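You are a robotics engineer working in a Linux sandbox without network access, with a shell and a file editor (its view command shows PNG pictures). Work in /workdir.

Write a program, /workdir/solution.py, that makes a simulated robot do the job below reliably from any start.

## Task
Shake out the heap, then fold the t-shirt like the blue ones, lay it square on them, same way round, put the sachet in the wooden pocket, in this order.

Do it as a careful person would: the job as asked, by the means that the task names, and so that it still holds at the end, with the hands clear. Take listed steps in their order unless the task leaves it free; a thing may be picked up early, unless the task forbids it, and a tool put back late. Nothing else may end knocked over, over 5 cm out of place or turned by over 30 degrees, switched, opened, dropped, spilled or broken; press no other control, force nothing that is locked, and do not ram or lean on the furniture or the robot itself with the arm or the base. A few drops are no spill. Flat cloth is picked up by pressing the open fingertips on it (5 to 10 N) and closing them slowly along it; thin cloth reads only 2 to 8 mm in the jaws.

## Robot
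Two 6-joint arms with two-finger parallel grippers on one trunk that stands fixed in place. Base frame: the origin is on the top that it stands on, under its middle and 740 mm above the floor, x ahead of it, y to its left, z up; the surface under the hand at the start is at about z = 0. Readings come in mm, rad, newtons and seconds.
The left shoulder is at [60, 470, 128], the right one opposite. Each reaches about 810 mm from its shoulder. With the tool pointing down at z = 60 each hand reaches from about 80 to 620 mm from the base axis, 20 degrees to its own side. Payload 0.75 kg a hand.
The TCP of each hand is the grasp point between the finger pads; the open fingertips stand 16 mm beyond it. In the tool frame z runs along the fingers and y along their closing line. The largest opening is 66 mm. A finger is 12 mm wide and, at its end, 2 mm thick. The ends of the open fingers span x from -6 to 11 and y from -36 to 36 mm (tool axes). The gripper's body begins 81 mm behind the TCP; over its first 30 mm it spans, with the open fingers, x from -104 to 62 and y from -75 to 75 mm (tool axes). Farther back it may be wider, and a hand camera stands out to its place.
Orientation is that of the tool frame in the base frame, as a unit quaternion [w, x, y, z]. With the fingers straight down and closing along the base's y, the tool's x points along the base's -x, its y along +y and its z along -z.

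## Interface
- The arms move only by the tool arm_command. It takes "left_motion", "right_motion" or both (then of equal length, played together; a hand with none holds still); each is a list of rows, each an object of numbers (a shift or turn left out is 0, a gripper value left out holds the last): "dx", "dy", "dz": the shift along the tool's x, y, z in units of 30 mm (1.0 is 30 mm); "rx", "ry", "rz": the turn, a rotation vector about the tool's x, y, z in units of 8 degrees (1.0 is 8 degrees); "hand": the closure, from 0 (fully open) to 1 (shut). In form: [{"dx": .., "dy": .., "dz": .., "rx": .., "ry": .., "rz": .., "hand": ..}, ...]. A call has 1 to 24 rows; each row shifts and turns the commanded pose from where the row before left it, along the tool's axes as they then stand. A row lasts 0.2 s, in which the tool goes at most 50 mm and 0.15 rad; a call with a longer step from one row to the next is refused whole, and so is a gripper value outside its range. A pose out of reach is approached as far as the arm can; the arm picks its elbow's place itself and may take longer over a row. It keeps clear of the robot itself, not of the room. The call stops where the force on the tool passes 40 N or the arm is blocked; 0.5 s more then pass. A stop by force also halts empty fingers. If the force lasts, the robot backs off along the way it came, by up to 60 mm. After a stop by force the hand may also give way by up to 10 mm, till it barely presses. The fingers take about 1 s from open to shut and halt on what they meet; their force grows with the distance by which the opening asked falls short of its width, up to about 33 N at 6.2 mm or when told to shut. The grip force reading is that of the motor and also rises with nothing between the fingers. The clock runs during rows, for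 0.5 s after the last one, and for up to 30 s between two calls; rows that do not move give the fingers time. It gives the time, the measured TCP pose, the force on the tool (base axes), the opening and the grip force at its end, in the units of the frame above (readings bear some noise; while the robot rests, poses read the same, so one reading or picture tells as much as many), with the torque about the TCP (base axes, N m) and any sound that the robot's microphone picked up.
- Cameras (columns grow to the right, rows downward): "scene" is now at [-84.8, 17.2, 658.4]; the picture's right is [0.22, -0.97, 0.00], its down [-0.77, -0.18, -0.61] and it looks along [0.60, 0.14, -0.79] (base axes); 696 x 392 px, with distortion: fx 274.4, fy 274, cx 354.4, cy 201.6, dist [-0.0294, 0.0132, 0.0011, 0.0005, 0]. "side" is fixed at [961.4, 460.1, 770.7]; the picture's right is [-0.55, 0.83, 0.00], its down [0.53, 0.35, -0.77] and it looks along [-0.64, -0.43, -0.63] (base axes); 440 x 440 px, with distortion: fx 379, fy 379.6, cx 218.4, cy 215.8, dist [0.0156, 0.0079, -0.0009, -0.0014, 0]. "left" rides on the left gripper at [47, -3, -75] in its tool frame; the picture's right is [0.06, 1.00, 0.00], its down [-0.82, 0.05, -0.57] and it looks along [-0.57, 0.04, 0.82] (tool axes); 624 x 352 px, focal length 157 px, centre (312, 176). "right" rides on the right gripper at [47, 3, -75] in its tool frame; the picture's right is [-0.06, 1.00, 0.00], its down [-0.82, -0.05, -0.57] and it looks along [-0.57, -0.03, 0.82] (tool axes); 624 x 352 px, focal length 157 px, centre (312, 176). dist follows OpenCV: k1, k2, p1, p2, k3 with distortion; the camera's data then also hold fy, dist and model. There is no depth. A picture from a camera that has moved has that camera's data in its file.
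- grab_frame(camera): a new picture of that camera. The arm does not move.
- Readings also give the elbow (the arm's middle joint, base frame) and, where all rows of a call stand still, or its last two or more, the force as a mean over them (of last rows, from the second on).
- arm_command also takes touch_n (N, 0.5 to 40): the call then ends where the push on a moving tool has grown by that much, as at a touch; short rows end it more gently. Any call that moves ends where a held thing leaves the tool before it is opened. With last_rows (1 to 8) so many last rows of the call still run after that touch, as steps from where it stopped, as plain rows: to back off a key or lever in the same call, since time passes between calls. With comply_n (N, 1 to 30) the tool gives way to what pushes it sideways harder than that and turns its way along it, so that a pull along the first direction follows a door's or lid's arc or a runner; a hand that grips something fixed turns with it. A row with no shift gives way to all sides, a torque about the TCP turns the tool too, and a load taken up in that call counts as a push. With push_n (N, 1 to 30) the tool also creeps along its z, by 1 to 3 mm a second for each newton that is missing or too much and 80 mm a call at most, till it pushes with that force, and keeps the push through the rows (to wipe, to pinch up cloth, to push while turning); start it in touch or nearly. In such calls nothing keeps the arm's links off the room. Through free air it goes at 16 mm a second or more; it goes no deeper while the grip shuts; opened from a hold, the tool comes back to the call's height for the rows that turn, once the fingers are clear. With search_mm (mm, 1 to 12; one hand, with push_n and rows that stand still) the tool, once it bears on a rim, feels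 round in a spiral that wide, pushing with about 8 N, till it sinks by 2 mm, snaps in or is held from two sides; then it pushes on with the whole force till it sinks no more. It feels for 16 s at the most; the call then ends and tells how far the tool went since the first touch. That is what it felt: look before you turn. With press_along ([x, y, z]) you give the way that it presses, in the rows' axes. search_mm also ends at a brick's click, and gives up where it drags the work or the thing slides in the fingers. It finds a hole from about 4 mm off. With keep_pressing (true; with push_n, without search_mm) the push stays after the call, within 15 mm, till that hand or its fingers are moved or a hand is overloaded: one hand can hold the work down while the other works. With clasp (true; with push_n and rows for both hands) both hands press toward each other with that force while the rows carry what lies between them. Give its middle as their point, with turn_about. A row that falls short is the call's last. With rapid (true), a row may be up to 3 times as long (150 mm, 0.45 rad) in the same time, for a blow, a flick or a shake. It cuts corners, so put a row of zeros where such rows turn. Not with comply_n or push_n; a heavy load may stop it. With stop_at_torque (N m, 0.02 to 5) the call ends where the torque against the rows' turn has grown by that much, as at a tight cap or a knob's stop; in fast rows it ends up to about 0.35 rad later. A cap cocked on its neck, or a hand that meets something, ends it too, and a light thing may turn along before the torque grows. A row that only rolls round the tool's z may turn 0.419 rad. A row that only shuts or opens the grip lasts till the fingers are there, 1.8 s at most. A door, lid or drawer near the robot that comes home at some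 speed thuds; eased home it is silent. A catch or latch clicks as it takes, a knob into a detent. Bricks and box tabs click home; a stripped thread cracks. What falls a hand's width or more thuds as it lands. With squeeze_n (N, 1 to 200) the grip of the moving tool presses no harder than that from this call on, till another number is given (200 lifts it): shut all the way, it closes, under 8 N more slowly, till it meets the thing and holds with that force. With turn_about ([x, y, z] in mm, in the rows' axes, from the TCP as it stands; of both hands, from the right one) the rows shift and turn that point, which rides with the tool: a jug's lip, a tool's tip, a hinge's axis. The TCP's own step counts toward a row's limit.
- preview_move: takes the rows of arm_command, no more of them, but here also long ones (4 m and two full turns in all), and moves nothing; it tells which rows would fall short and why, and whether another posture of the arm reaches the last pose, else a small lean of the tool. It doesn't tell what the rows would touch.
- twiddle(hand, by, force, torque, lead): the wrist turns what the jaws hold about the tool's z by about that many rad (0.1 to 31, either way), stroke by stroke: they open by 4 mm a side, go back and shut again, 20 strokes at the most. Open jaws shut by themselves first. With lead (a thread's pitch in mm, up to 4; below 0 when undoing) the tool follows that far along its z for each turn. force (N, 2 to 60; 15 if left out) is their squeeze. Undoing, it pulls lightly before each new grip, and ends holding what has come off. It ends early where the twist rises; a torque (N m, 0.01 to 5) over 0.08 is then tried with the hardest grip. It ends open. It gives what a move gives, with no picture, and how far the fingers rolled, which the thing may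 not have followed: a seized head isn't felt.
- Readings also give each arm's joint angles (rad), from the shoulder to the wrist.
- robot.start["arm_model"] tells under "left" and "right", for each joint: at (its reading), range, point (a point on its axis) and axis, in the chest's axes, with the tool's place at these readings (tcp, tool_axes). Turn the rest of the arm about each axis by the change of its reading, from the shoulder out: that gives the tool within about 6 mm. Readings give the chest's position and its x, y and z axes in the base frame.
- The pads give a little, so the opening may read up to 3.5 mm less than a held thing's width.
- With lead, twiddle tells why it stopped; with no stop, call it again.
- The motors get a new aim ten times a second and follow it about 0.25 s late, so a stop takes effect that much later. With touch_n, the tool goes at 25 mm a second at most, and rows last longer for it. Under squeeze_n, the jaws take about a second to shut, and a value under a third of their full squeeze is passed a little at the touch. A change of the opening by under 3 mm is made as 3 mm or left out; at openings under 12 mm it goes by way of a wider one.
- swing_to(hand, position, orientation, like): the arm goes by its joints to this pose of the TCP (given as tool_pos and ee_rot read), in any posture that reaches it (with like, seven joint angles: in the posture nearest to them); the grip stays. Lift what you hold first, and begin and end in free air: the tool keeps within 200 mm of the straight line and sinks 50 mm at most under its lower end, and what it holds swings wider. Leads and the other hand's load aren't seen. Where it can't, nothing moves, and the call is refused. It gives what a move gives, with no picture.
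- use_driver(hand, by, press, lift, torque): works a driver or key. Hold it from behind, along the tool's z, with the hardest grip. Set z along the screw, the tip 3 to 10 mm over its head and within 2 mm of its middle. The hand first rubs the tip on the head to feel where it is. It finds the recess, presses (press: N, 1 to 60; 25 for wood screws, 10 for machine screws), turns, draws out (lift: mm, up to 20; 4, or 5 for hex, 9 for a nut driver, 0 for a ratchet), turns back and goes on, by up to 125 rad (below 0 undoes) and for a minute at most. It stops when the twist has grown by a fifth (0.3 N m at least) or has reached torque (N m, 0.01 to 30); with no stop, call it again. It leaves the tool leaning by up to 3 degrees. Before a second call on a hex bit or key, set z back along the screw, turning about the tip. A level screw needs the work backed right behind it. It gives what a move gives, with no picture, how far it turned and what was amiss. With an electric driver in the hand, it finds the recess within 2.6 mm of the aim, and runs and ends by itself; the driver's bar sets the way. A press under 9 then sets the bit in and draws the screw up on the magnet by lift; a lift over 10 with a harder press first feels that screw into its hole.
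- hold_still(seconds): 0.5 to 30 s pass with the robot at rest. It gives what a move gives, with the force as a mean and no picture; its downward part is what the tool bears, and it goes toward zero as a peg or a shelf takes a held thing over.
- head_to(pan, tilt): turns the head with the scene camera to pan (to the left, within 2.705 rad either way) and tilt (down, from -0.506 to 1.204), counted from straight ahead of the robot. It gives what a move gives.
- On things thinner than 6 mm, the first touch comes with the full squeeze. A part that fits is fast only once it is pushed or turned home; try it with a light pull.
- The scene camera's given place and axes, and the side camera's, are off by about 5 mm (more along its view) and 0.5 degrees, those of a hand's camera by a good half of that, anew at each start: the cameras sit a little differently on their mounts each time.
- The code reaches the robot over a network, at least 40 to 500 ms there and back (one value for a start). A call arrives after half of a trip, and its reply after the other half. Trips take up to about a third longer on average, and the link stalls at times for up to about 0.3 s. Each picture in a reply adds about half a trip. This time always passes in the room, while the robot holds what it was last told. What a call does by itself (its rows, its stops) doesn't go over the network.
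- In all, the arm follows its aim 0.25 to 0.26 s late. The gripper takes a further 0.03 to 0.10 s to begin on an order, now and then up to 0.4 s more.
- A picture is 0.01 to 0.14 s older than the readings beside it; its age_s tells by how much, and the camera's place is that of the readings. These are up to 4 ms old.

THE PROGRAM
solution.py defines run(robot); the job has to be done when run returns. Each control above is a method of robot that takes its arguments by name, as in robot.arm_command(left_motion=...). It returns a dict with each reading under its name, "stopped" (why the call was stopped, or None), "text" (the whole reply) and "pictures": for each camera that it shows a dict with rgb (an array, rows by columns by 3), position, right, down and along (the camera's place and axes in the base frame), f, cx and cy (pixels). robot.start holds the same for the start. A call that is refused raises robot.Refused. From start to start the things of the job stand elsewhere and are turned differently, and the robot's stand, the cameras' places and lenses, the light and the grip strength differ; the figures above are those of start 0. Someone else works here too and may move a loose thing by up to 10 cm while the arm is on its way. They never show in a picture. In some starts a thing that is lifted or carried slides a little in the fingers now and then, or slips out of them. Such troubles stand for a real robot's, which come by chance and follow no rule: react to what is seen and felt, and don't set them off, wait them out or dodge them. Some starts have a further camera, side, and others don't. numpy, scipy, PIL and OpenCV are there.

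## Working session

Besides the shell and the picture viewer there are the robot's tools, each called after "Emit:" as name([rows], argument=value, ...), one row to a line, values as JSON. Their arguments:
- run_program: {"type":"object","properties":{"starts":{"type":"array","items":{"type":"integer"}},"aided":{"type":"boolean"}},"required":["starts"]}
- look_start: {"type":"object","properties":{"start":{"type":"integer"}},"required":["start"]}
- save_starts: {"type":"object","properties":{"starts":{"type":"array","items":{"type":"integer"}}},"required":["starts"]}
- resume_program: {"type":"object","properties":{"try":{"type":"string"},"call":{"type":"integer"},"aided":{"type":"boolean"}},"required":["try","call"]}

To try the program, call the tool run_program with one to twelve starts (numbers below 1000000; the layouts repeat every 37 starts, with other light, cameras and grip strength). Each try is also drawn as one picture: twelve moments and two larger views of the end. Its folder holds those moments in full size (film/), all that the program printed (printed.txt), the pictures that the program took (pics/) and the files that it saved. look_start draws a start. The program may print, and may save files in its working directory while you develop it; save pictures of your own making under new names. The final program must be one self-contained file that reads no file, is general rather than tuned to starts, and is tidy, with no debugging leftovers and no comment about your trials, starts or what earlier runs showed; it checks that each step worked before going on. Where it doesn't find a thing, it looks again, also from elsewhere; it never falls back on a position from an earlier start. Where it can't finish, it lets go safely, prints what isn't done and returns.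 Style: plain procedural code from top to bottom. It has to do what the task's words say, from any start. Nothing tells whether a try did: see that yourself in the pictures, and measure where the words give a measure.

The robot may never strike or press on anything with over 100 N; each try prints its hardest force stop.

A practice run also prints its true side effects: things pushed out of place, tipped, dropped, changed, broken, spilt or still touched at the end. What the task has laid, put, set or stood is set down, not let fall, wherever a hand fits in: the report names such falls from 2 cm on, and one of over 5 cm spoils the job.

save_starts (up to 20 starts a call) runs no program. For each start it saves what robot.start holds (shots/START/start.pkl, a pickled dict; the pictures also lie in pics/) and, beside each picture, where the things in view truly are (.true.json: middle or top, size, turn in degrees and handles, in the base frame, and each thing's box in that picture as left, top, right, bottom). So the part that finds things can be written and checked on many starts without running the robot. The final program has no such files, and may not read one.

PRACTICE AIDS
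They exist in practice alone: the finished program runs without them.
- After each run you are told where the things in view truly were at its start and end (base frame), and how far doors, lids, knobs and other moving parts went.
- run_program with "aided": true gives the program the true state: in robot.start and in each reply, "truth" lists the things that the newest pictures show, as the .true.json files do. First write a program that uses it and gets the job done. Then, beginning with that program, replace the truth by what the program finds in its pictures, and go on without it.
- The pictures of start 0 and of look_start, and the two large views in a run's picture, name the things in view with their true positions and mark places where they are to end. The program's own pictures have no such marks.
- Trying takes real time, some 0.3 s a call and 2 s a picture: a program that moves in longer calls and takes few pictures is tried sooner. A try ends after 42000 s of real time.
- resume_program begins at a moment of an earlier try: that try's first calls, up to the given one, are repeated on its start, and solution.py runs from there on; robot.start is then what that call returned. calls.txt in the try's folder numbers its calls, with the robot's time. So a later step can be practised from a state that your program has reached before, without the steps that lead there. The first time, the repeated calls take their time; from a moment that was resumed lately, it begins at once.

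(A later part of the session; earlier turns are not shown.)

```bash
cd /workdir; cat src/b_vision.py
```

```text
# Pictures, seen from above

def picture(camera):
    return S['robot'].grab_frame(camera=camera)['pictures'][camera]


def project(cam, points):
    d = points - cam['position']
    depth = d @ cam['along']
    x, y = d @ cam['right'] / depth, d @ cam['down'] / depth
    k1, k2, p1, p2, k3 = cam.get('dist', [0] * 5)
    r2 = x * x + y * y
    gain = 1 + r2 * (k1 + r2 * (k2 + r2 * k3))
    u = cam['cx'] + cam['f'] * (x * gain + 2 * p1 * x * y + p2 * (r2 + 2 * x * x))
    v = cam['cy'] + cam.get('fy', cam['f']) * (y * gain + p1 * (r2 + 2 * y * y) + 2 * p2 * x * y)
    return np.where((depth > 0.3 * norm(d, axis=-1))[..., None], np.stack([u, v], -1), -9).astype(np.float32)


def plan_view(cam, z):
    rgb = cv2.GaussianBlur(cam['rgb'].astype(np.float32), (0, 0), 0.6)
    return cv2.remap(rgb, project(cam, on_level(GRID, z)), None, cv2.INTER_LINEAR)


def table_grey(cam):
    """The colour that this picture gives the grey table."""
    if 'grey' not in cam:
        rgb = plan_view(cam, 0)[(np.abs(GRID[..., 0] - 300) < 220) & (np.abs(GRID[..., 1]) < 520)]
        rgb = rgb[(rgb.min(1) > 45) & (rgb.max(1) < 1.35 * rgb.min(1))]
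        enough = len(rgb) > 200
        cam['grey'] = np.median(rgb[rgb[:, 1] >= np.percentile(rgb[:, 1], 35)], 0) if enough else vec(150, 150, 145)
    return cam['grey']


def sort_colours(cam, rgb):
    level = np.log(rgb / table_grey(cam) + 0.02)
    rg, gb, light = level[..., 0] - level[..., 1], level[..., 1] - level[..., 2], np.exp(level.max(-1))
    return {'yellow': (light > 0.16) & (gb > 0.24) & (gb > 2.15 * rg),
            'red': (light > 0.16) & (rg > 0.42) & (gb < 1.2 * rg),
            'purple': (light > 0.16) & (rg > 0.05) & (gb < -0.07) & (rg - gb > 0.17),
            'wood': (light > 0.3) & (rg > 0.07) & (gb > 0.08) & (gb <= 2.15 * rg),
            'blue': (light > 0.3) & (rg < -0.075) & (rg + gb < -0.17),
            'grey': (light > 0.33) & (np.abs(rg + 0.01) < 0.1) & (np.abs(gb) < 0.17),
            'seen': ~grown(light <= 0.03, 4)}


def colours(cam, z):
    """A mask on the grid for each colour, for things at the height z."""
    return sort_colours(cam, plan_view(cam, z))


def hand_picture(hand):
    """A picture from a hand's camera with its own fingers blacked out."""
    cam = picture(hand)
    row, column = np.indices(cam['rgb'].shape[:2])
    between = np.abs(column - cam['cx']) < 0.77 * opening(hand) - 9 + 0.25 * (row - 143)
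    cam['rgb'] = np.maximum(cam['rgb'], 1) * ((row < 134) | (between & (row < 260)))[..., None]
    return cam


# Masks on the grid

def cells(points):
    return (points[..., :2] - ORIGIN) / CELL


def sample(image, points):
    c = cells(points)
    return ndimage.map_coordinates(image.astype(np.float32), [c[..., 1], c[..., 0]], order=1)


def disc(mm):
    return cv2.getStructuringElement(cv2.MORPH_ELLIPSE, (2 * round(mm / CELL) + 1,) * 2)


def grown(mask, mm):
    return cv2.dilate(mask.astype(np.uint8), disc(mm)) > 0


def bridged(mask, mm):
    return cv2.morphologyEx(mask.astype(np.uint8), cv2.MORPH_CLOSE, disc(mm)) > 0


def solid_part(mask, mm):
    return cv2.morphologyEx(mask.astype(np.uint8), cv2.MORPH_OPEN, disc(mm)) > 0


def around(xy, mm):
    return norm(GRID - xy[:2], axis=-1) < mm


def clearance(mask):
    """The distance from the mask, below zero inside it."""
    outside, inside = ndimage.distance_transform_edt(~mask), ndimage.distance_transform_edt(mask)
    return (outside - inside + np.where(mask, 0.5, -0.5)) * CELL


def blob(mask, least_area, bridge=3):
    """The largest patch of the mask, or None if it is too small."""
    labels, count = ndimage.label(solid_part(bridged(mask, bridge), 4))
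    sizes = np.bincount(labels.ravel())[1:]
    if count == 0 or sizes.max() * CELL ** 2 < least_area:
        return None
    return ndimage.binary_fill_holes(labels == 1 + sizes.argmax())


def outline(mask, step=3.):
    """Evenly spaced points round the mask, anticlockwise."""
    contour = max(cv2.findContours(mask.astype(np.uint8), cv2.RETR_EXTERNAL, cv2.CHAIN_APPROX_NONE)[0], key=len)
    ring = contour[:, 0] * CELL + ORIGIN
    if cv2.contourArea(ring.astype(np.float32), True) < 0:
        ring = ring[::-1]
    ring = ndimage.gaussian_filter1d(ring, 1.2, axis=0, mode='wrap')
    ring = np.vstack([ring, ring[:1]])
    walked = np.r_[0, np.cumsum(norm(np.diff(ring, axis=0), axis=1))]
    return np.column_stack([np.interp(np.arange(0, walked[-1], step), walked, ring[:, k]) for k in (0, 1)])


def free_edge(mask, hidden, gap=7):
    """The points of an outline that do not border on what may hide more of the thing."""
    edge = outline(mask)
    return edge[sample(grown(hidden, gap), edge) < 0.5]


# Finding the table, the board, the pile and the sachet

def prism(corners, bottom, top):
    return np.array([(u, s * v, z) for u, v in corners for s in (-1, 1) for z in (bottom, top)], float)


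def fit_solid(cam, edge, z, solid, guesses, spread=3.):
    """The frame in which a convex solid, as the camera draws it on level z, has that edge; and the error."""
    eye = cam['position']

    def misfit(frame):
        drawn = eye[:2] + (place(solid, frame) - eye[:2]) * (z - eye[2]) / (solid[:, 2:] - eye[2])
        hull = drawn[cv2.convexHull(drawn.astype(np.float32), returnPoints=False)[:, 0]]
        sides = np.roll(hull, -1, 0) - hull
        normals = np.c_[sides[:, 1], -sides[:, 0]] / norm(sides, axis=1)[:, None]
        return (edge @ normals.T - (hull * normals).sum(1)).max(1)

    fits = [optimize.least_squares(misfit, guess, loss='cauchy', f_scale=spread, max_nfev=30) for guess in guesses]
    best = min(fits, key=lambda fit: fit.cost)
    return best.x, np.median(np.abs(best.fun))


def find_table(cam):
    c = colours(cam, 0)
    arms = (GRID[..., 0] < 240) & (np.abs(GRID[..., 1]) > 380)
    top = bridged((c['grey'] | c['yellow']) & ~arms, 4)
    main = blob(solid_part(top, 20), 100000)
    if main is None:
        return None
    pile = blob(c['blue'] & grown(main, 260), 15000)
    if pile is not None:
        main |= grown(pile, 110) & solid_part(top, 10) & (GRID[..., 0] < GRID[main][:, 0].max())
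    hull = cv2.convexHull(cells(GRID[main]).round().astype(np.int32))
    return cv2.fillConvexPoly(np.zeros(main.shape, np.uint8), hull, 1) > 0


def find_board(cam, near=None, top='blue'):
    """The board's frame: the middle of its pocket and the heading from there to the pile, whose top has that colour."""
    c = colours(cam, 4)
    wood = c['wood'] & c['seen'] & grown(S['table'], 6)
    if near is None:
        pile = blob(c[top] & grown(S['table'], 60), 15000)
        wood = None if pile is None else blob(wood & around(GRID[pile].mean(0), 300), 3500, 5)
        if wood is None:
            return None
        pocket = GRID[np.unravel_index(clearance(wood).argmin(), wood.shape)]
        near = vec(*pocket, heading(GRID[pile].mean(0) - pocket))
    else:
        wood = blob(wood & around(place((70, 0), near), 290), 3000, 5)
        if wood is None:
            return None
    edge = free_edge(wood, solid_part(c['blue'] | c['yellow'] | c['purple'], 5) | ~c['seen'])
    edge = edge[sample(grown(solid_part(c['grey'], 3), 10), edge) > 0.5]
    if len(edge) < 40:
        return None
    solid = prism([(BOARD_MIDDLE + s * BOARD[0] / 2, BOARD[1] / 2) for s in (-1, 1)], 0, BOARD_TOP)
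    board, error = fit_solid(cam, edge, 4, solid, [near + (0, 0, turn) for turn in (-15, 0, 15)], 2.)
    return board if error < 3 and abs(board[2] - near[2]) < 40 else None


def match_board(cam, near, side):
    """The frame close to near in which the board's edges, at the pocket and on one side, part wood from table."""
    rgb = cv2.GaussianBlur(cam['rgb'].astype(np.float32), (0, 0), 1.)
    warmth = np.log((rgb[..., 0] + 6) / (rgb[..., 2] + 6))
    seen = cv2.erode((cam['rgb'].max(-1) > 0).astype(np.uint8), np.ones((7, 7)))
    end = [(BOARD_MIDDLE - BOARD[0] / 2, s * v, -1, 0) for s in (-1, 1) for v in range(72, 112, 4)]
    flank = [(u, side * BOARD[1] / 2, 0, side) for u in range(-36, 64, 5)]
    marks, normals = np.hsplit(np.array(end + flank, float), 2)
    level = np.where(((to_frame(cam['position'], near) - marks) * normals).sum(1) > 0, 1., BOARD_TOP)
    shifts = np.stack(np.meshgrid(*[np.arange(-30, 31, 1.5)] * 2), -1).reshape(-1, 2)
    best = (-np.inf,)
    for turn in np.arange(-7.5, 8, 1.5):
        step, visible = 0, 1
        for depth in (-4.5, -1.5, 1.5, 4.5):
            points = shifts[:, None] + place(marks + depth * normals, near + (0, 0, turn))
            pixels = project(cam, np.dstack([points, np.broadcast_to(level, points.shape[:2])]))
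            step = step - np.sign(depth) * cv2.remap(warmth, pixels, None, cv2.INTER_LINEAR) / 2
            visible = visible * cv2.remap(seen, pixels, None, cv2.INTER_NEAREST)
        votes = np.tanh(step / 0.35) * visible
        score = votes.sum(1) - 0.002 * (shifts ** 2).sum(1) - 0.02 * turn ** 2
        i = score.argmax()
        if score[i] > best[0]:
            best = score[i], near + (*shifts[i], turn), min(votes[i, :len(end)].sum(), votes[i, len(end):].sum())
    return best[1] if best[2] > 3.5 else None


def find_pile(cam, board):
    """The pile's frame: its middle and the heading from its collars to its far end."""
    usual = vec(*place((PILE_MIDDLE, -2), board), board[2])
    c = colours(cam, 42)
    blue = blob(c['blue'] & around(usual, 230), 25000)
    if blue is None:
        return None
    solid = prism([(110, 78), (100, 89), (-88, 90), (-112, 48)], 40, 43)
    pile, error = fit_solid(cam, free_edge(blue, ~c['seen']), 42, solid, [usual])
    return pile if error < 4 and norm(pile[:2] - usual[:2]) > 20 else usual


def find_sachet(cam, room):
    c = colours(cam, 11)
    patch = blob(c['purple'] & c['seen'] & room, 700, 9)
    edge = [] if patch is None else free_edge(patch, ~c['seen'], 3)
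    if len(edge) < 25:
        return None
    guesses = [vec(*GRID[patch].mean(0), turn) for turn in (0, 45, 90, 135)]
    sachet, error = fit_solid(cam, edge, 11, prism([(-31, 20), (31, 20)], 4, 19), guesses)
    return sachet if error < 4 else None


# Finding and measuring the shirt

def find_shirt(cam, z=4):
    c = colours(cam, z)
    yellow = c['yellow'] & grown(S['table'], 10)
    return blob(yellow | (c['red'] & ~c['wood'] & grown(yellow, 8) & S['table']), 8000)


def shows_print(cam, shirt):
    return (solid_part(colours(cam, 6)['red'], 2) & ~grown(~shirt, 8)).sum() * CELL ** 2 > 250


def far_ends(cam, shirt):
    """The two ends of the heap, the left one first; lengths along the line of sight are partly its height."""
    edge = outline(shirt, 4.)
    sight = unit(edge.mean(0) - cam['position'][:2])
    d = edge[:, None] - edge
    length = np.hypot(0.8 * d @ sight, d @ perp(sight)) * (d[..., 1] > 0.7 * np.abs(d[..., 0]))
    return edge[list(np.unravel_index(length.argmax(), length.shape))]


def corners(edge, arm=11):
    back, ahead = np.roll(edge, arm, 0) - edge, np.roll(edge, -arm, 0) - edge
    angle = np.degrees(np.arctan2(ahead[:, 0] * back[:, 1] - ahead[:, 1] * back[:, 0], (ahead * back).sum(1))) % 360
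    return np.flatnonzero((angle == ndimage.minimum_filter1d(angle, arm, mode='wrap')) & (angle < 140))


def find_hem(shirt):
    """The misfit and the two corners of what looks most like the hem; the shirt lies left of the way between them."""
    edge = outline(shirt)
    found, best, steps = corners(edge), (np.inf, None), np.arange(5, 45)
    for i in found:
        for j in found:
            width, count = norm(edge[j] - edge[i]), (j - i) % len(edge)
            if not 215 < width < 350 or 3 * count > 1.45 * width:
                continue
            across = unit(edge[j] - edge[i])
            bow = np.abs((np.roll(edge, -i, 0)[:count] - edge[i]) @ perp(across)).mean()
            lean = sum(np.abs((edge[(k + sign * steps) % len(edge)] - edge[k]) @ across).mean()
                       for k, sign in ((i, -1), (j, 1)))
            misfit = abs(width - SHIRT_WIDTH + 4) / 20 + bow / 5 + lean / 16
            if misfit < best[0]:
                best = misfit, edge[[i, j]]
    return best


def half_outline(shirt, frame, hand):
    """The outline in a frame, with v counted toward this hand's side."""
    return to_frame(outline(shirt, 2.), frame) * (1, SIDE[hand])


def reach_at(edge, u):
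    """How far out such an outline goes at u."""
    return edge[np.abs(edge[:, 0] - u) < 5, 1].max(initial=0)


def side_line(edge, first, last):
    """Offset and slope of the outer edge between two values of u."""
    us = np.arange(first, last, 8.)
    vs = np.array([reach_at(edge, u) for u in us])
    return optimize.least_squares(lambda line: line[0] + line[1] * us - vs, [np.median(vs), 0], loss='soft_l1',
                                  f_scale=2., x_scale=[1, 0.01]).x


def centred(shirt, frame, first, last):
    """The frame moved onto the line midway between the shirt's sides, and the width there."""
    left, right = (side_line(half_outline(shirt, frame, hand), first, last) for hand in HANDS)
    offset, slope = (left - right) / 2
    width = (left + right) @ (1, (first + last) / 2)
    return vec(*place((0, offset), frame), frame[2] + np.degrees(np.arctan(slope))), width


def ends_at(shirt, frame, v, within):
    """Where the shirt begins and ends along the frame, in a band about v."""
    inside = to_frame(GRID[shirt], frame)
    us = inside[np.abs(inside[:, 1] - v) < within, 0]
    insist(len(us) == 0 and 'the t-shirt has left its place')
    return us.min(), us.max()


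def flat_frame(shirt, hem):
    """The frame at the middle of the hem if the shirt lies flat and straight before the robot, else None."""
    frame = vec(*hem.mean(0), heading(perp(hem[1] - hem[0])))
    for _ in range(2):
        frame, width = centred(shirt, frame, 25, 215)
    body = [(u, v) for u in range(15, 400, 6) for v in range(-140, 141, 7) if u < 400 - 0.4 * max(abs(v) - 55, 0)]
    covered = sample(shirt, place(body, frame)).mean()
    log('   frame', np.round(frame, 1), 'width', round(width), 'cover', round(float(covered), 3))  #dev
    in_reach = 70 < frame[0] < 200 and abs(frame[1]) < 160 and abs(frame[2]) < 20
    return frame if covered > 0.93 and 285 < width < 335 and in_reach else None


def folded_frame(shirt, near):
    """The frame at the middle of the folded shirt, headed about as near is, and half the shirt's length and width."""
    frame, width = centred(shirt, vec(*GRID[shirt].mean(0), near[2]), -70, 90)
    first, last = ends_at(shirt, frame, 0, 70)
    return vec(*place(((first + last) / 2, 0), frame), frame[2]), vec(last - first, width) / 2


def off_pile(cam, pile):
    """How far the folded shirt lies ahead of and left of the pile; its fold is shorter while the fingers hold it."""
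    shirt = find_shirt(cam, PILE_TOP + 12)
    insist(shirt is None and 'the t-shirt has left its place')
    return np.clip(to_frame(folded_frame(shirt, pile)[0], pile) + (8, 0), -45, 45)


def edge_along(c, p, out, span):
    """How far from p the yellow ends on the line along out, or None."""
    steps = np.arange(-span, span, 1.)
    line = p + steps[:, None] * out
    yellow, seen = (np.mean([sample(c[name], line + k * perp(out)) for k in (-4, 0, 4)], 0)
                    for name in ('yellow', 'seen'))
    score = np.cumsum((yellow - 0.5) * seen)
    i = score.argmax()
    return steps[i] if score[i] > 1.5 and score[i] - score[-1] > 1.5 else None


def match_shirt(hand, c, shirt, target):
    """Learn by how much this hand's camera puts the shirt, around target, off the scene camera's."""
    def window(image, middle, size):
        i, j = cells(middle).round().astype(int)
        return np.pad(image.astype(np.float32), size)[j:j + 2 * size + 1, i:i + 2 * size + 1]

    def squares(size):
        k = (np.arange(-size, size + 1, dtype=np.float32) * CELL) ** 2
        return k[:, None] + k

    size, leeway, expected = 55, 14, target + S['offset'][hand]
    weight = window(c['seen'], expected, size) * np.exp(-squares(size) / 5000)
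    yellow = window(c['yellow'], expected, size)
    miss = cv2.matchTemplate(window(shirt, target, size + leeway), weight * (1 - 2 * yellow), cv2.TM_CCORR)
    miss += (weight * yellow).sum()
    row, column = np.unravel_index((miss + 0.12 * squares(leeway)).argmin(), miss.shape)
    log('   match', hand, S['offset'][hand] - vec(column - leeway, row - leeway) * CELL, 'miss', round(float(miss[row, column] / weight.sum()), 3))  #dev
    insist(miss[row, column] > 0.15 * weight.sum() and 'the t-shirt is not where it was seen')
    S['offset'][hand] = S['offset'][hand] - vec(column - leeway, row - leeway) * CELL
    S['offsets'][hand].append(S['offset'][hand])


def usual_offset(hands=HANDS):
    """How far these hands have on average found things from where the scene camera puts them."""
    return np.mean([np.mean(S['offsets'][hand] or [vec(0, 0)], 0) for hand in hands], 0)


# Looking for things

def search(name, find):
    """The scene picture and what find makes of it; the head and the empty arms move until it shows the thing."""
    for view, arms in (((0, 1.0), None), ((0.4, 0.9), None), ((-0.4, 0.9), None), ((0, 0.85), (330, 560)),
                       ((0.4, 1.1), None), ((-0.4, 1.1), (260, 300))):
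        if arms:
            park(HANDS, *arms)
        if view != S['view']:
            S['view'], S['reading'] = view, S['robot'].head_to(pan=view[0], tilt=view[1])
        cam = picture('scene')
        found = find(cam)
        if found is not None:
            return cam, found
        log('   not found', name, view)  #dev
    raise RuntimeError(f'the {name} is not to be seen')


def look_at_shirt():
    return search('t-shirt', find_shirt)[1]


def look_at_board():
    def find(cam):
        boards = (find_board(cam, near, top) for near, top in ((S['board'], 'blue'), (None, 'blue'), (None, 'yellow')))
        return next((board for board in boards if board is not None), None)

    S['board'] = search('board', find)[1]
    return S['board']
```

```bash
cd /workdir; sed -n 1,360p src/c_steps.py
```

```text
# Pinching cloth

def edge_grip(hand, inner, out, toward, width, tilt, pitch, follow):
    """A grip across an edge: one fingertip at inner on the cloth, the other width mm farther out and lower."""
    middle, slope = inner + out * width / 2, np.tan(np.radians(pitch))
    head = heading(perp(out) * np.sign(perp(out) @ toward))
    R = leaning(hand, [on_level(middle, -8), on_level(middle + 8 * along(head), 50)], head, tilt,
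                (heading(-out), pitch))
    return {'middle': middle, 'R': R, 'span': width * np.hypot(1, slope), 'rise': width / 2 * slope,
            'draw': -out * (follow * width + 4 * give(hand, middle)),
            'peek': along(head) * max(0, 14 - 50 * R[:2, 2] @ along(head)) + 38 * slope * out}


def corner_target(corner, ahead, aside, grip, toward):
    """The target for a pinch at a corner whose edges face ahead and aside."""
    inner = corner - grip[0] * ahead - grip[1] * aside
    return inner, along(grip[2]) @ (ahead, aside), toward, [(aside, grip[1]), (ahead, grip[0])]


def give(hand, p):
    """By how many mm the arm yields to a newton there."""
    return (distance(hand, p) / 460) ** 2


def hover(grips, z):
    """Hold the open hands over their grips so that their cameras see them."""
    ways = {}
    for hand, grip in grips.items():
        p = grip['middle'] + grip['peek']
        ways[hand] = [way(hand, 0.85 * p + 0.15 * aim(hand)[:2], z + 55, grip['R'], closure(grip['span']), FAST),
                      way(hand, p, z, grip['R'])]
    go(ways)


def press_and_shut(grips, surface):
    """Press the open fingertips down till the force shows it, and close them slowly along the table."""
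    level = {hand: max(surface, grip['rise']) for hand, grip in grips.items()}
    go({hand: [point(grip['middle'], level[hand] + 18, grip['R'], closure(grip['span']))]
        for hand, grip in grips.items()}, 14)
    log('   lag', {h: np.round(lag(h), 1) for h in grips}, 'F', {h: force(h)[2] for h in grips})  #dev
    ways = {}
    for hand, grip in grips.items():
        p, off = grip['middle'], np.clip(lag(hand), -6, (6, 6, 8))
        z = level[hand] - off[2] - 4 * give(hand, p) + 12 * norm(grip['R'][:2, 2])
        ways[hand] = [point(p - off[:2] - 1.5 * along(bearing(hand, p)), z, grip['R'])]
    for _ in range(4):
        play(route(ways, 9))
        show('down', ways)  #dev
        ways = {hand: [point(p, p[2] - min(11 - force(hand)[2], 8) * give(hand, p), R)]
                for hand, (p, R) in S['aim'].items() if hand in grips and force(hand)[2] < 6.5}
        if not ways:
            break
    paths = {}
    for hand, grip in grips.items():
        p, R = S['aim'][hand]
        p = p - (0, 0, (np.clip(10 - force(hand)[2], 0, 8) - np.clip(force(hand)[2] - 18, 0, 6) / 2) * give(hand, p))
        draw = on_level(grip['draw'], -grip['rise'])
        paths[hand] = [(p, R, S['closed'][hand])] + [(p + draw * k, R, 1.) for k in (0.1, 0.35, 0.65, 0.85, 0.93, 1)]
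        S['pinched'][hand] = grip['middle'], R
    S['squeeze'] = 30
    play(paths)
    S['squeeze'] = 200
    if any(holds(hand) and S['reading'][hand + '_grip_force'] < 10 for hand in grips):
        set_fingers(grips, 1.)
    show('pinch', grips)  #dev


def pinch_edges(shirt, targets, pitch=4., tilts=(0, 0), surface=2., follow=0.35, thick=0.):
    """Pinch the shirt next to its outline. Gives the pinched points as the scene camera would place them.

    A target is the inner fingertip's place, the way to the outer one, roughly the way that the hand faces, and the way
    and distance to each edge close by.
    """
    todo, pinched = list(targets), {}
    for deeper, gap, steeper, least in ((0, 9, 0, thick), (3, 5, -6, thick), (7, 11, 5, 0)):
        grips = {}
        for hand in todo:
            inner, out, toward, edges = targets[hand]
            width = min(far / max(normal @ out, 0.1) for normal, far in edges) + deeper + gap
            grips[hand] = edge_grip(hand, inner + S['offset'][hand] - deeper * out, out, toward, width,
                                    tilts[HANDS.index(hand)], pitch + steeper, follow)
        hover(grips, surface + 38)
        for hand, grip in grips.items():
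            inner, out, _, edges = targets[hand]
            c, planned = colours(hand_picture(hand), surface + 1.5), inner + S['offset'][hand]
            match_shirt(hand, c, shirt, inner)
            seen = inner + S['offset'][hand]
            for normal, far in edges:
                log('   edge', hand, edge_along(c, seen + far * normal, normal, 16 + 2 * deeper))  #dev
                seen = seen + normal * (edge_along(c, seen + far * normal, normal, 16 + 2 * deeper) or 0)
            grip['middle'] = grip['middle'] + seen - planned
            pinched[hand] = seen - S['offset'][hand] - deeper * out
        press_and_shut(grips, surface)
        todo = [hand for hand in todo if not holds(hand) or opening(hand) < least]
        if not todo:
            return pinched
        log('   MISSED', todo)  #dev
    raise RuntimeError('the fingers get no hold of the t-shirt')


def put_back():
    """After a mishap near the table: take what a hand still holds back to where it was pinched, and let go."""
    ways = {}
    for hand in filter(holds, HANDS):
        p, R = S['pinched'][hand]
        height = 12 + min(0.3 * norm(aim(hand)[:2] - p), 90)
        ways[hand] = [way(hand, (aim(hand)[:2] + p) / 2, max(height, aim(hand)[2] / 2), R), way(hand, p, 10, R)]
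    if ways:
        play(route(ways, 28))
    let_go(HANDS)


def put_down():
    """After a mishap in the air: lay what a hand still holds on the middle of the table, and let go."""
    high = [hand for hand in HANDS if holds(hand) and aim(hand)[2] > 60]
    if len(high) < 2:
        let_go([hand for hand in HANDS if hand not in high], 40)
    if high:
        half = max(norm(aim('left') - aim('right')) / 2 if len(high) == 2 else 0, 70)
        play(route({hand: [aloft(hand, aim(hand), max(aim(hand)[2], 400), 55)]
                    + [aloft(hand, (x, SIDE[hand] * half - 55), z, tilt)
                       for x, z, tilt in ((480, 440, 55), (370, 250, 40), (190, 20, 20))] for hand in high}))
        let_go(high, 34)


# Shaking out

def choose_place(cam, shirt, half_shape, best_x, xs):
    """Where on the table a shape, given by one half, lies clear of the other things."""
    c = colours(cam, 0)
    things = solid_part(c['wood'] | c['blue'] | c['purple'], 6) & ~grown(shirt, 8)
    spots = np.array([(x, y) for x in xs for y in range(-130, 46, 5)], float)
    shape = np.array([(u, s * v) for u, v in half_shape for s in (-1, 1)], float)
    room = sample(clearance(things | ~S['table']), spots[:, None] + shape).min(1)
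    best = (np.minimum(room, 24) - np.abs(spots - (best_x, -55)) @ (0.2, 0.15)).argmax()
    log('   place', spots[best], 'room', round(float(room[best])))  #dev
    return spots[best]


def pinch_heap(ends, takers):
    """Pinch ends of the heap; takers tells which hand takes which end."""
    on_pile = (np.abs(to_frame(ends, S['board']) - (PILE_MIDDLE, 0)) < PILE / 2 - 15).all(1).any()
    insist(on_pile and 'the t-shirt lies crumpled on the pile')
    grips = {}
    for hand, k in takers.items():
        out = unit(ends[k] - ends[1 - k])
        p = ends[k] - 12 * out
        grips[hand] = {'middle': p, 'out': out, 'span': 36, 'rise': 0, 'draw': -4 * out, 'peek': 0,
                       'R': leaning(hand, [on_level(p, -8), on_level(p, 110)], bearing(hand, p), 24)}
    for depth in (10, 13, 16):
        hover(grips, 70)
        for hand, grip in grips.items():
            c = colours(hand_picture(hand), 5)
            cloth = c['yellow'] & c['seen'] & around(grip['middle'], 55)
            insist(cloth.sum() < 25 and 'the heap is not where it was seen')
            inside = -clearance(c['yellow'] | ~c['seen'])[cloth]
            points = GRID[cloth][inside >= min(depth, inside.max())]
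            outmost = points @ grip['out'] - 0.35 * norm(points - grip['middle'], axis=1)
            grip['middle'] = points[outmost.argmax()]
        press_and_shut(grips, 3.)
        grips = {hand: grip for hand, grip in grips.items() if not holds(hand)}
        if not grips:
            return
        log('   MISSED', list(grips))  #dev
    raise RuntimeError('the fingers get no hold of the heap')


def draw_nearer(ends, k):
    """One hand draws the end of the heap that the other one cannot reach toward that hand."""
    hand, toward = HANDS[1 - k], -along(bearing(HANDS[k], ends[k]))
    pinch_heap(ends, {hand: k})
    p, R = S['aim'][hand]
    carry({hand: [raised(hand, 45), way(hand, p[:2] + 90 * toward, 45, R), way(hand, p[:2] + 120 * toward, 14, R)]}, 30)
    let_go([hand], 34)


def spread_heap(cam, shirt, ends):
    """Lift the heap by its ends, stretch and shake it, and draw it out on the table toward the robot."""
    x0, y0 = choose_place(cam, shirt, [(0, 235), (40, 215), (90, 165), (200, 165), (325, 165)], 165, range(135, 200, 5))
    pinch_heap(ends, {'left': 0, 'right': 1})
    half = 185

    def held(hand, x, z, tilt):
        return aloft(hand, vec(x, y0 + SIDE[hand] * half), z, tilt)

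    carry({hand: [raised(hand, 90), aloft(hand, (held(hand, 380, 450, 55)[0] + aim(hand)) / 2, 290, 40),
                  held(hand, 380, 450, 55)] for hand in HANDS})
    while half < 220 and force('right')[1] - force('left')[1] < 7:
        half += 18
        carry({hand: [held(hand, 380, 450, 55)] for hand in HANDS})
    half -= 4
    shake(2)
    carry({hand: [held(hand, x0 + 390, 375, 55), held(hand, x0 + 240, 240, 40), held(hand, x0, 20, 20)]
           for hand in HANDS})
    let_go(HANDS, 34, {hand: vec(-12, 12 * SIDE[hand]) for hand in HANDS})


def pinch_hem(shirt, hem, first):
    """Pinch the hem's corners, the left hand that with the index first. Gives half the span that keeps it taut."""
    across = unit(hem[1] - hem[0])
    pinch_edges(shirt, {hand: corner_target(hem[k], -perp(across), (2 * k - 1) * across, HEM_GRIP,
                                            along(0.7 * bearing(hand, hem[k])))
                        for hand, k in zip(HANDS, (first, 1 - first))}, 3, (15, 15))
    log('   hem span', round(norm(aim('left') - aim('right')) / 2 + 3), 'of', round(norm(hem[1] - hem[0]) / 2))  #dev
    return norm(aim('left') - aim('right')) / 2 + 3


def lay_from_hem(cam, shirt, hem, first):
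    """Hang the shirt from its hem, shake it, and draw it out flat toward the robot."""
    shape = [(0, 160), (120, 160), (245, 195), (290, 215), (330, 230), (385, 135), (425, 55), (420, 0)]
    x0, y0 = choose_place(cam, shirt, shape, 120, range(95, 160, 5))
    half = pinch_hem(shirt, hem, first)

    def at(hand, x):
        return vec(x + S['offset'][hand][0], y0 + SIDE[hand] * half)

    def held(hand, x, z, tilt):
        return way(hand, at(hand, x), z, facing(-90 * SIDE[hand], min(tilt, 45)))

    carry({hand: [raised(hand, 70), held(hand, np.clip(hem[0, 0], 320, 460), 330, 50), held(hand, 460, 535, 72)]
           for hand in HANDS})
    shake(1)
    peek('side'); log('   tension', (force('right') - force('left'))[1] / 2)  #dev
    ways = {}
    for hand in HANDS:
        R = laying(hand, vec(0, 0, 0), HEM_GRIP[2], 12, 3)
        ways[hand] = [held(hand, 590, 440, 65), held(hand, 400, 290, 45), way(hand, at(hand, x0 + 90), 70, R),
                      way(hand, at(hand, x0 + 18), 4, R, None, 30)]
    carry(ways)
    let_go(HANDS, 24, {hand: 24 * along((180 - HEM_GRIP[2]) * SIDE[hand]) for hand in HANDS})


def lay_crosswise(shirt, hem):
    """Lay the shirt down with one corner of its hem behind the other, so that the hands can change corners."""
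    half = pinch_hem(shirt, hem, 0)
    stations = ((300, -55, 90, 240, 40), (350, -55, 90, 440, 55), (350, -110, 135, 440, 55), (350, -170, 180, 400, 55),
                (350, -90, 180, 220, 40), (350, 40, 180, 12, 20))
    carry({hand: [raised(hand, 70)] + [aloft(hand, vec(x, y) + SIDE[hand] * half * along(turn), z, tilt)
                                       for x, y, turn, z, tilt in stations] for hand in HANDS})
    let_go(HANDS, 24, {hand: vec(0, 20) for hand in HANDS})


def shake_out():
    """Work on the shirt till it lies flat, front down, with its hem toward the robot. Gives its mask and frame."""
    last, troubled = None, False
    for moves_left in range(7, -1, -1):
        cam, shirt = search('t-shirt', find_shirt)
        misfit, hem = find_hem(shirt)
        frame = flat_frame(shirt, hem) if misfit < 5 else None
        note('shake out', last, 'hem', round(misfit, 1), 'area', shirt.sum() * CELL ** 2, 'print', shows_print(cam, shirt))  #dev
        if frame is not None and not shows_print(cam, shirt):
            return shirt, frame
        insist(not moves_left and 'the t-shirt does not come to lie flat')
        spread, ends = shirt.sum() * CELL ** 2 > 70000, far_ends(cam, shirt)
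        stretch = [distance(hand, end) for hand, end in zip(HANDS, ends)]
        if hem is None or max(map(distance, HANDS, hem[np.argsort(-hem[:, 1])])) > 735 or last == 'mishaps':
            misfit = np.inf
        try:
            if frame is not None:
                lay_crosswise(shirt, hem)
                last = 'crosswise'
            elif last == 'crosswise' and misfit < 8:
                lay_from_hem(cam, shirt, hem, hem[:, 0].argmax())
                last = 'hem'
            elif (spread and misfit < 6.5) or (last == 'spread' and misfit < 12):
                lay_from_hem(cam, shirt, hem, hem[:, 1].argmax())
                last = 'hem'
            elif max(stretch) > 735:
                draw_nearer(ends, np.argmax(stretch))
            else:
                spread_heap(cam, shirt, ends)
                last = 'spread'
        except RuntimeError:
            mishap()  #dev
            put_down()
            last, troubled = 'mishaps' if troubled else last, not troubled


# Folding

def fold_over(hand, frame, start, flat, line, top):
    """Carry the pinched point from start over the line to the mirror image of its place on the flat shirt."""
    pivot = line + 5

    def at(u, v, z, pace):
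        return way(hand, spot(frame, hand, u, v) + S['offset'][hand], z, S['pinched'][hand][1], None, pace)

    arc = []
    for angle in (40, 70, 105, 135):
        u, v = start + (flat - start) * min(1, angle / 105)
        out, up = 0.93 * (v - pivot) * along(angle)
        arc.append(at(u, pivot + out, 4 + up, 28))
    end = 2 * pivot - flat[1]
    log('   fold', hand, np.round(start), np.round(flat), round(end))  #dev
    carry({hand: arc + [at(flat[0], end + 14, top + 10, 28), at(flat[0], end, top, 15)]})
    let_go([hand], 22, {hand: -22 * outward(frame, hand)})


def smoothed_out(edge):
    """Where a point of the outline would be on the flat shirt; a sleeve with its end turned in lies farther up."""
    if edge[0] < 200 or edge[1] < 170:
        return edge
    return edge + (min(26, norm(CUFF - edge)) * unit(CUFF - edge) if edge[0] < CUFF[0] else (0, 12))


def fold_edges(shirt, frame, edges, bite, line, tops):
    """Pinch the sides at edges, and fold first the left and then the right one over the line."""
    pinched = pinch_edges(shirt, {hand: (spot(frame, hand, u, v - bite), outward(frame, hand), along(frame[2]),
                                         [(outward(frame, hand), bite)]) for hand, (u, v) in edges.items()})
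    start = {hand: to_frame(p, frame) * (1, SIDE[hand]) for hand, p in pinched.items()}
    if len(edges) == 2:
        u, v = start['right']
        flap, aside = v - line - 5, tipped(S['aim']['right'][1], frame[2] + 90, 25)
        carry({'right': [way('right', spot(frame, 'right', u, v - 0.04 * flap) + S['offset']['right'], 4 + 0.25 * flap,
                             aside)]}, 28)
    for hand, top in zip(HANDS, tops):
        if hand in edges:
            fold_over(hand, frame, start[hand], start[hand] + smoothed_out(edges[hand]) - edges[hand], line, top)


def waist(edge):
    return vec(55, reach_at(edge, 55))


def cuff(edge):
    """The place for the fingers on a sleeve's end."""
    sleeve = edge[(edge[:, 0] > 235) & (edge[:, 0] < 365)]
    insist(len(sleeve) == 0 and 'the t-shirt has left its place')
    u = min(sleeve[sleeve[:, 1] > sleeve[:, 1].max() - 3, 0].mean() - 16, 325)
    return vec(u, reach_at(edge, u))


def fold_in_sides(shirt, frame):
    """Fold in the sides at the hem, then at the sleeves. Gives the shirt's new mask."""
    for find, bite, line, tops in (waist, 16, WAIST_LINE, (7, 7)), (cuff, 18, CUFF_LINE, (9, 13)):
        for tries_left in (3, 2, 1, 0):
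            edges = {hand: find(half_outline(shirt, frame, hand)) for hand in HANDS}
            note('sides', find.__name__, {h: np.round(e) for h, e in edges.items()})  #dev
            edges = {hand: edge for hand, edge in edges.items() if edge[1] > 122}
            if not edges:
                break
            insist(not tries_left and 'a side of the t-shirt does not stay folded')
            try:
                fold_edges(shirt, frame, edges, bite, line, tops)
            except RuntimeError:
                mishap()  #dev
                put_back()
            shirt = look_at_shirt()
    return shirt


def end_corners(shirt, frame, end, grip):
    """Targets at the corners of the near (-1) or far (1) end of the shirt, once its sides are folded in."""
    targets = {}
    for hand in HANDS:
        u = ends_at(shirt, frame, 70 * SIDE[hand], 4)[end > 0]
        v = np.clip(reach_at(half_outline(shirt, frame, hand), u - end * (grip[0] + 8)), 75, 112)
        u = ends_at(shirt, frame, (v - grip[1]) * SIDE[hand], 3)[end > 0]
        log('   corner', hand, round(u), round(v))  #dev
        out = outward(frame, hand)
```

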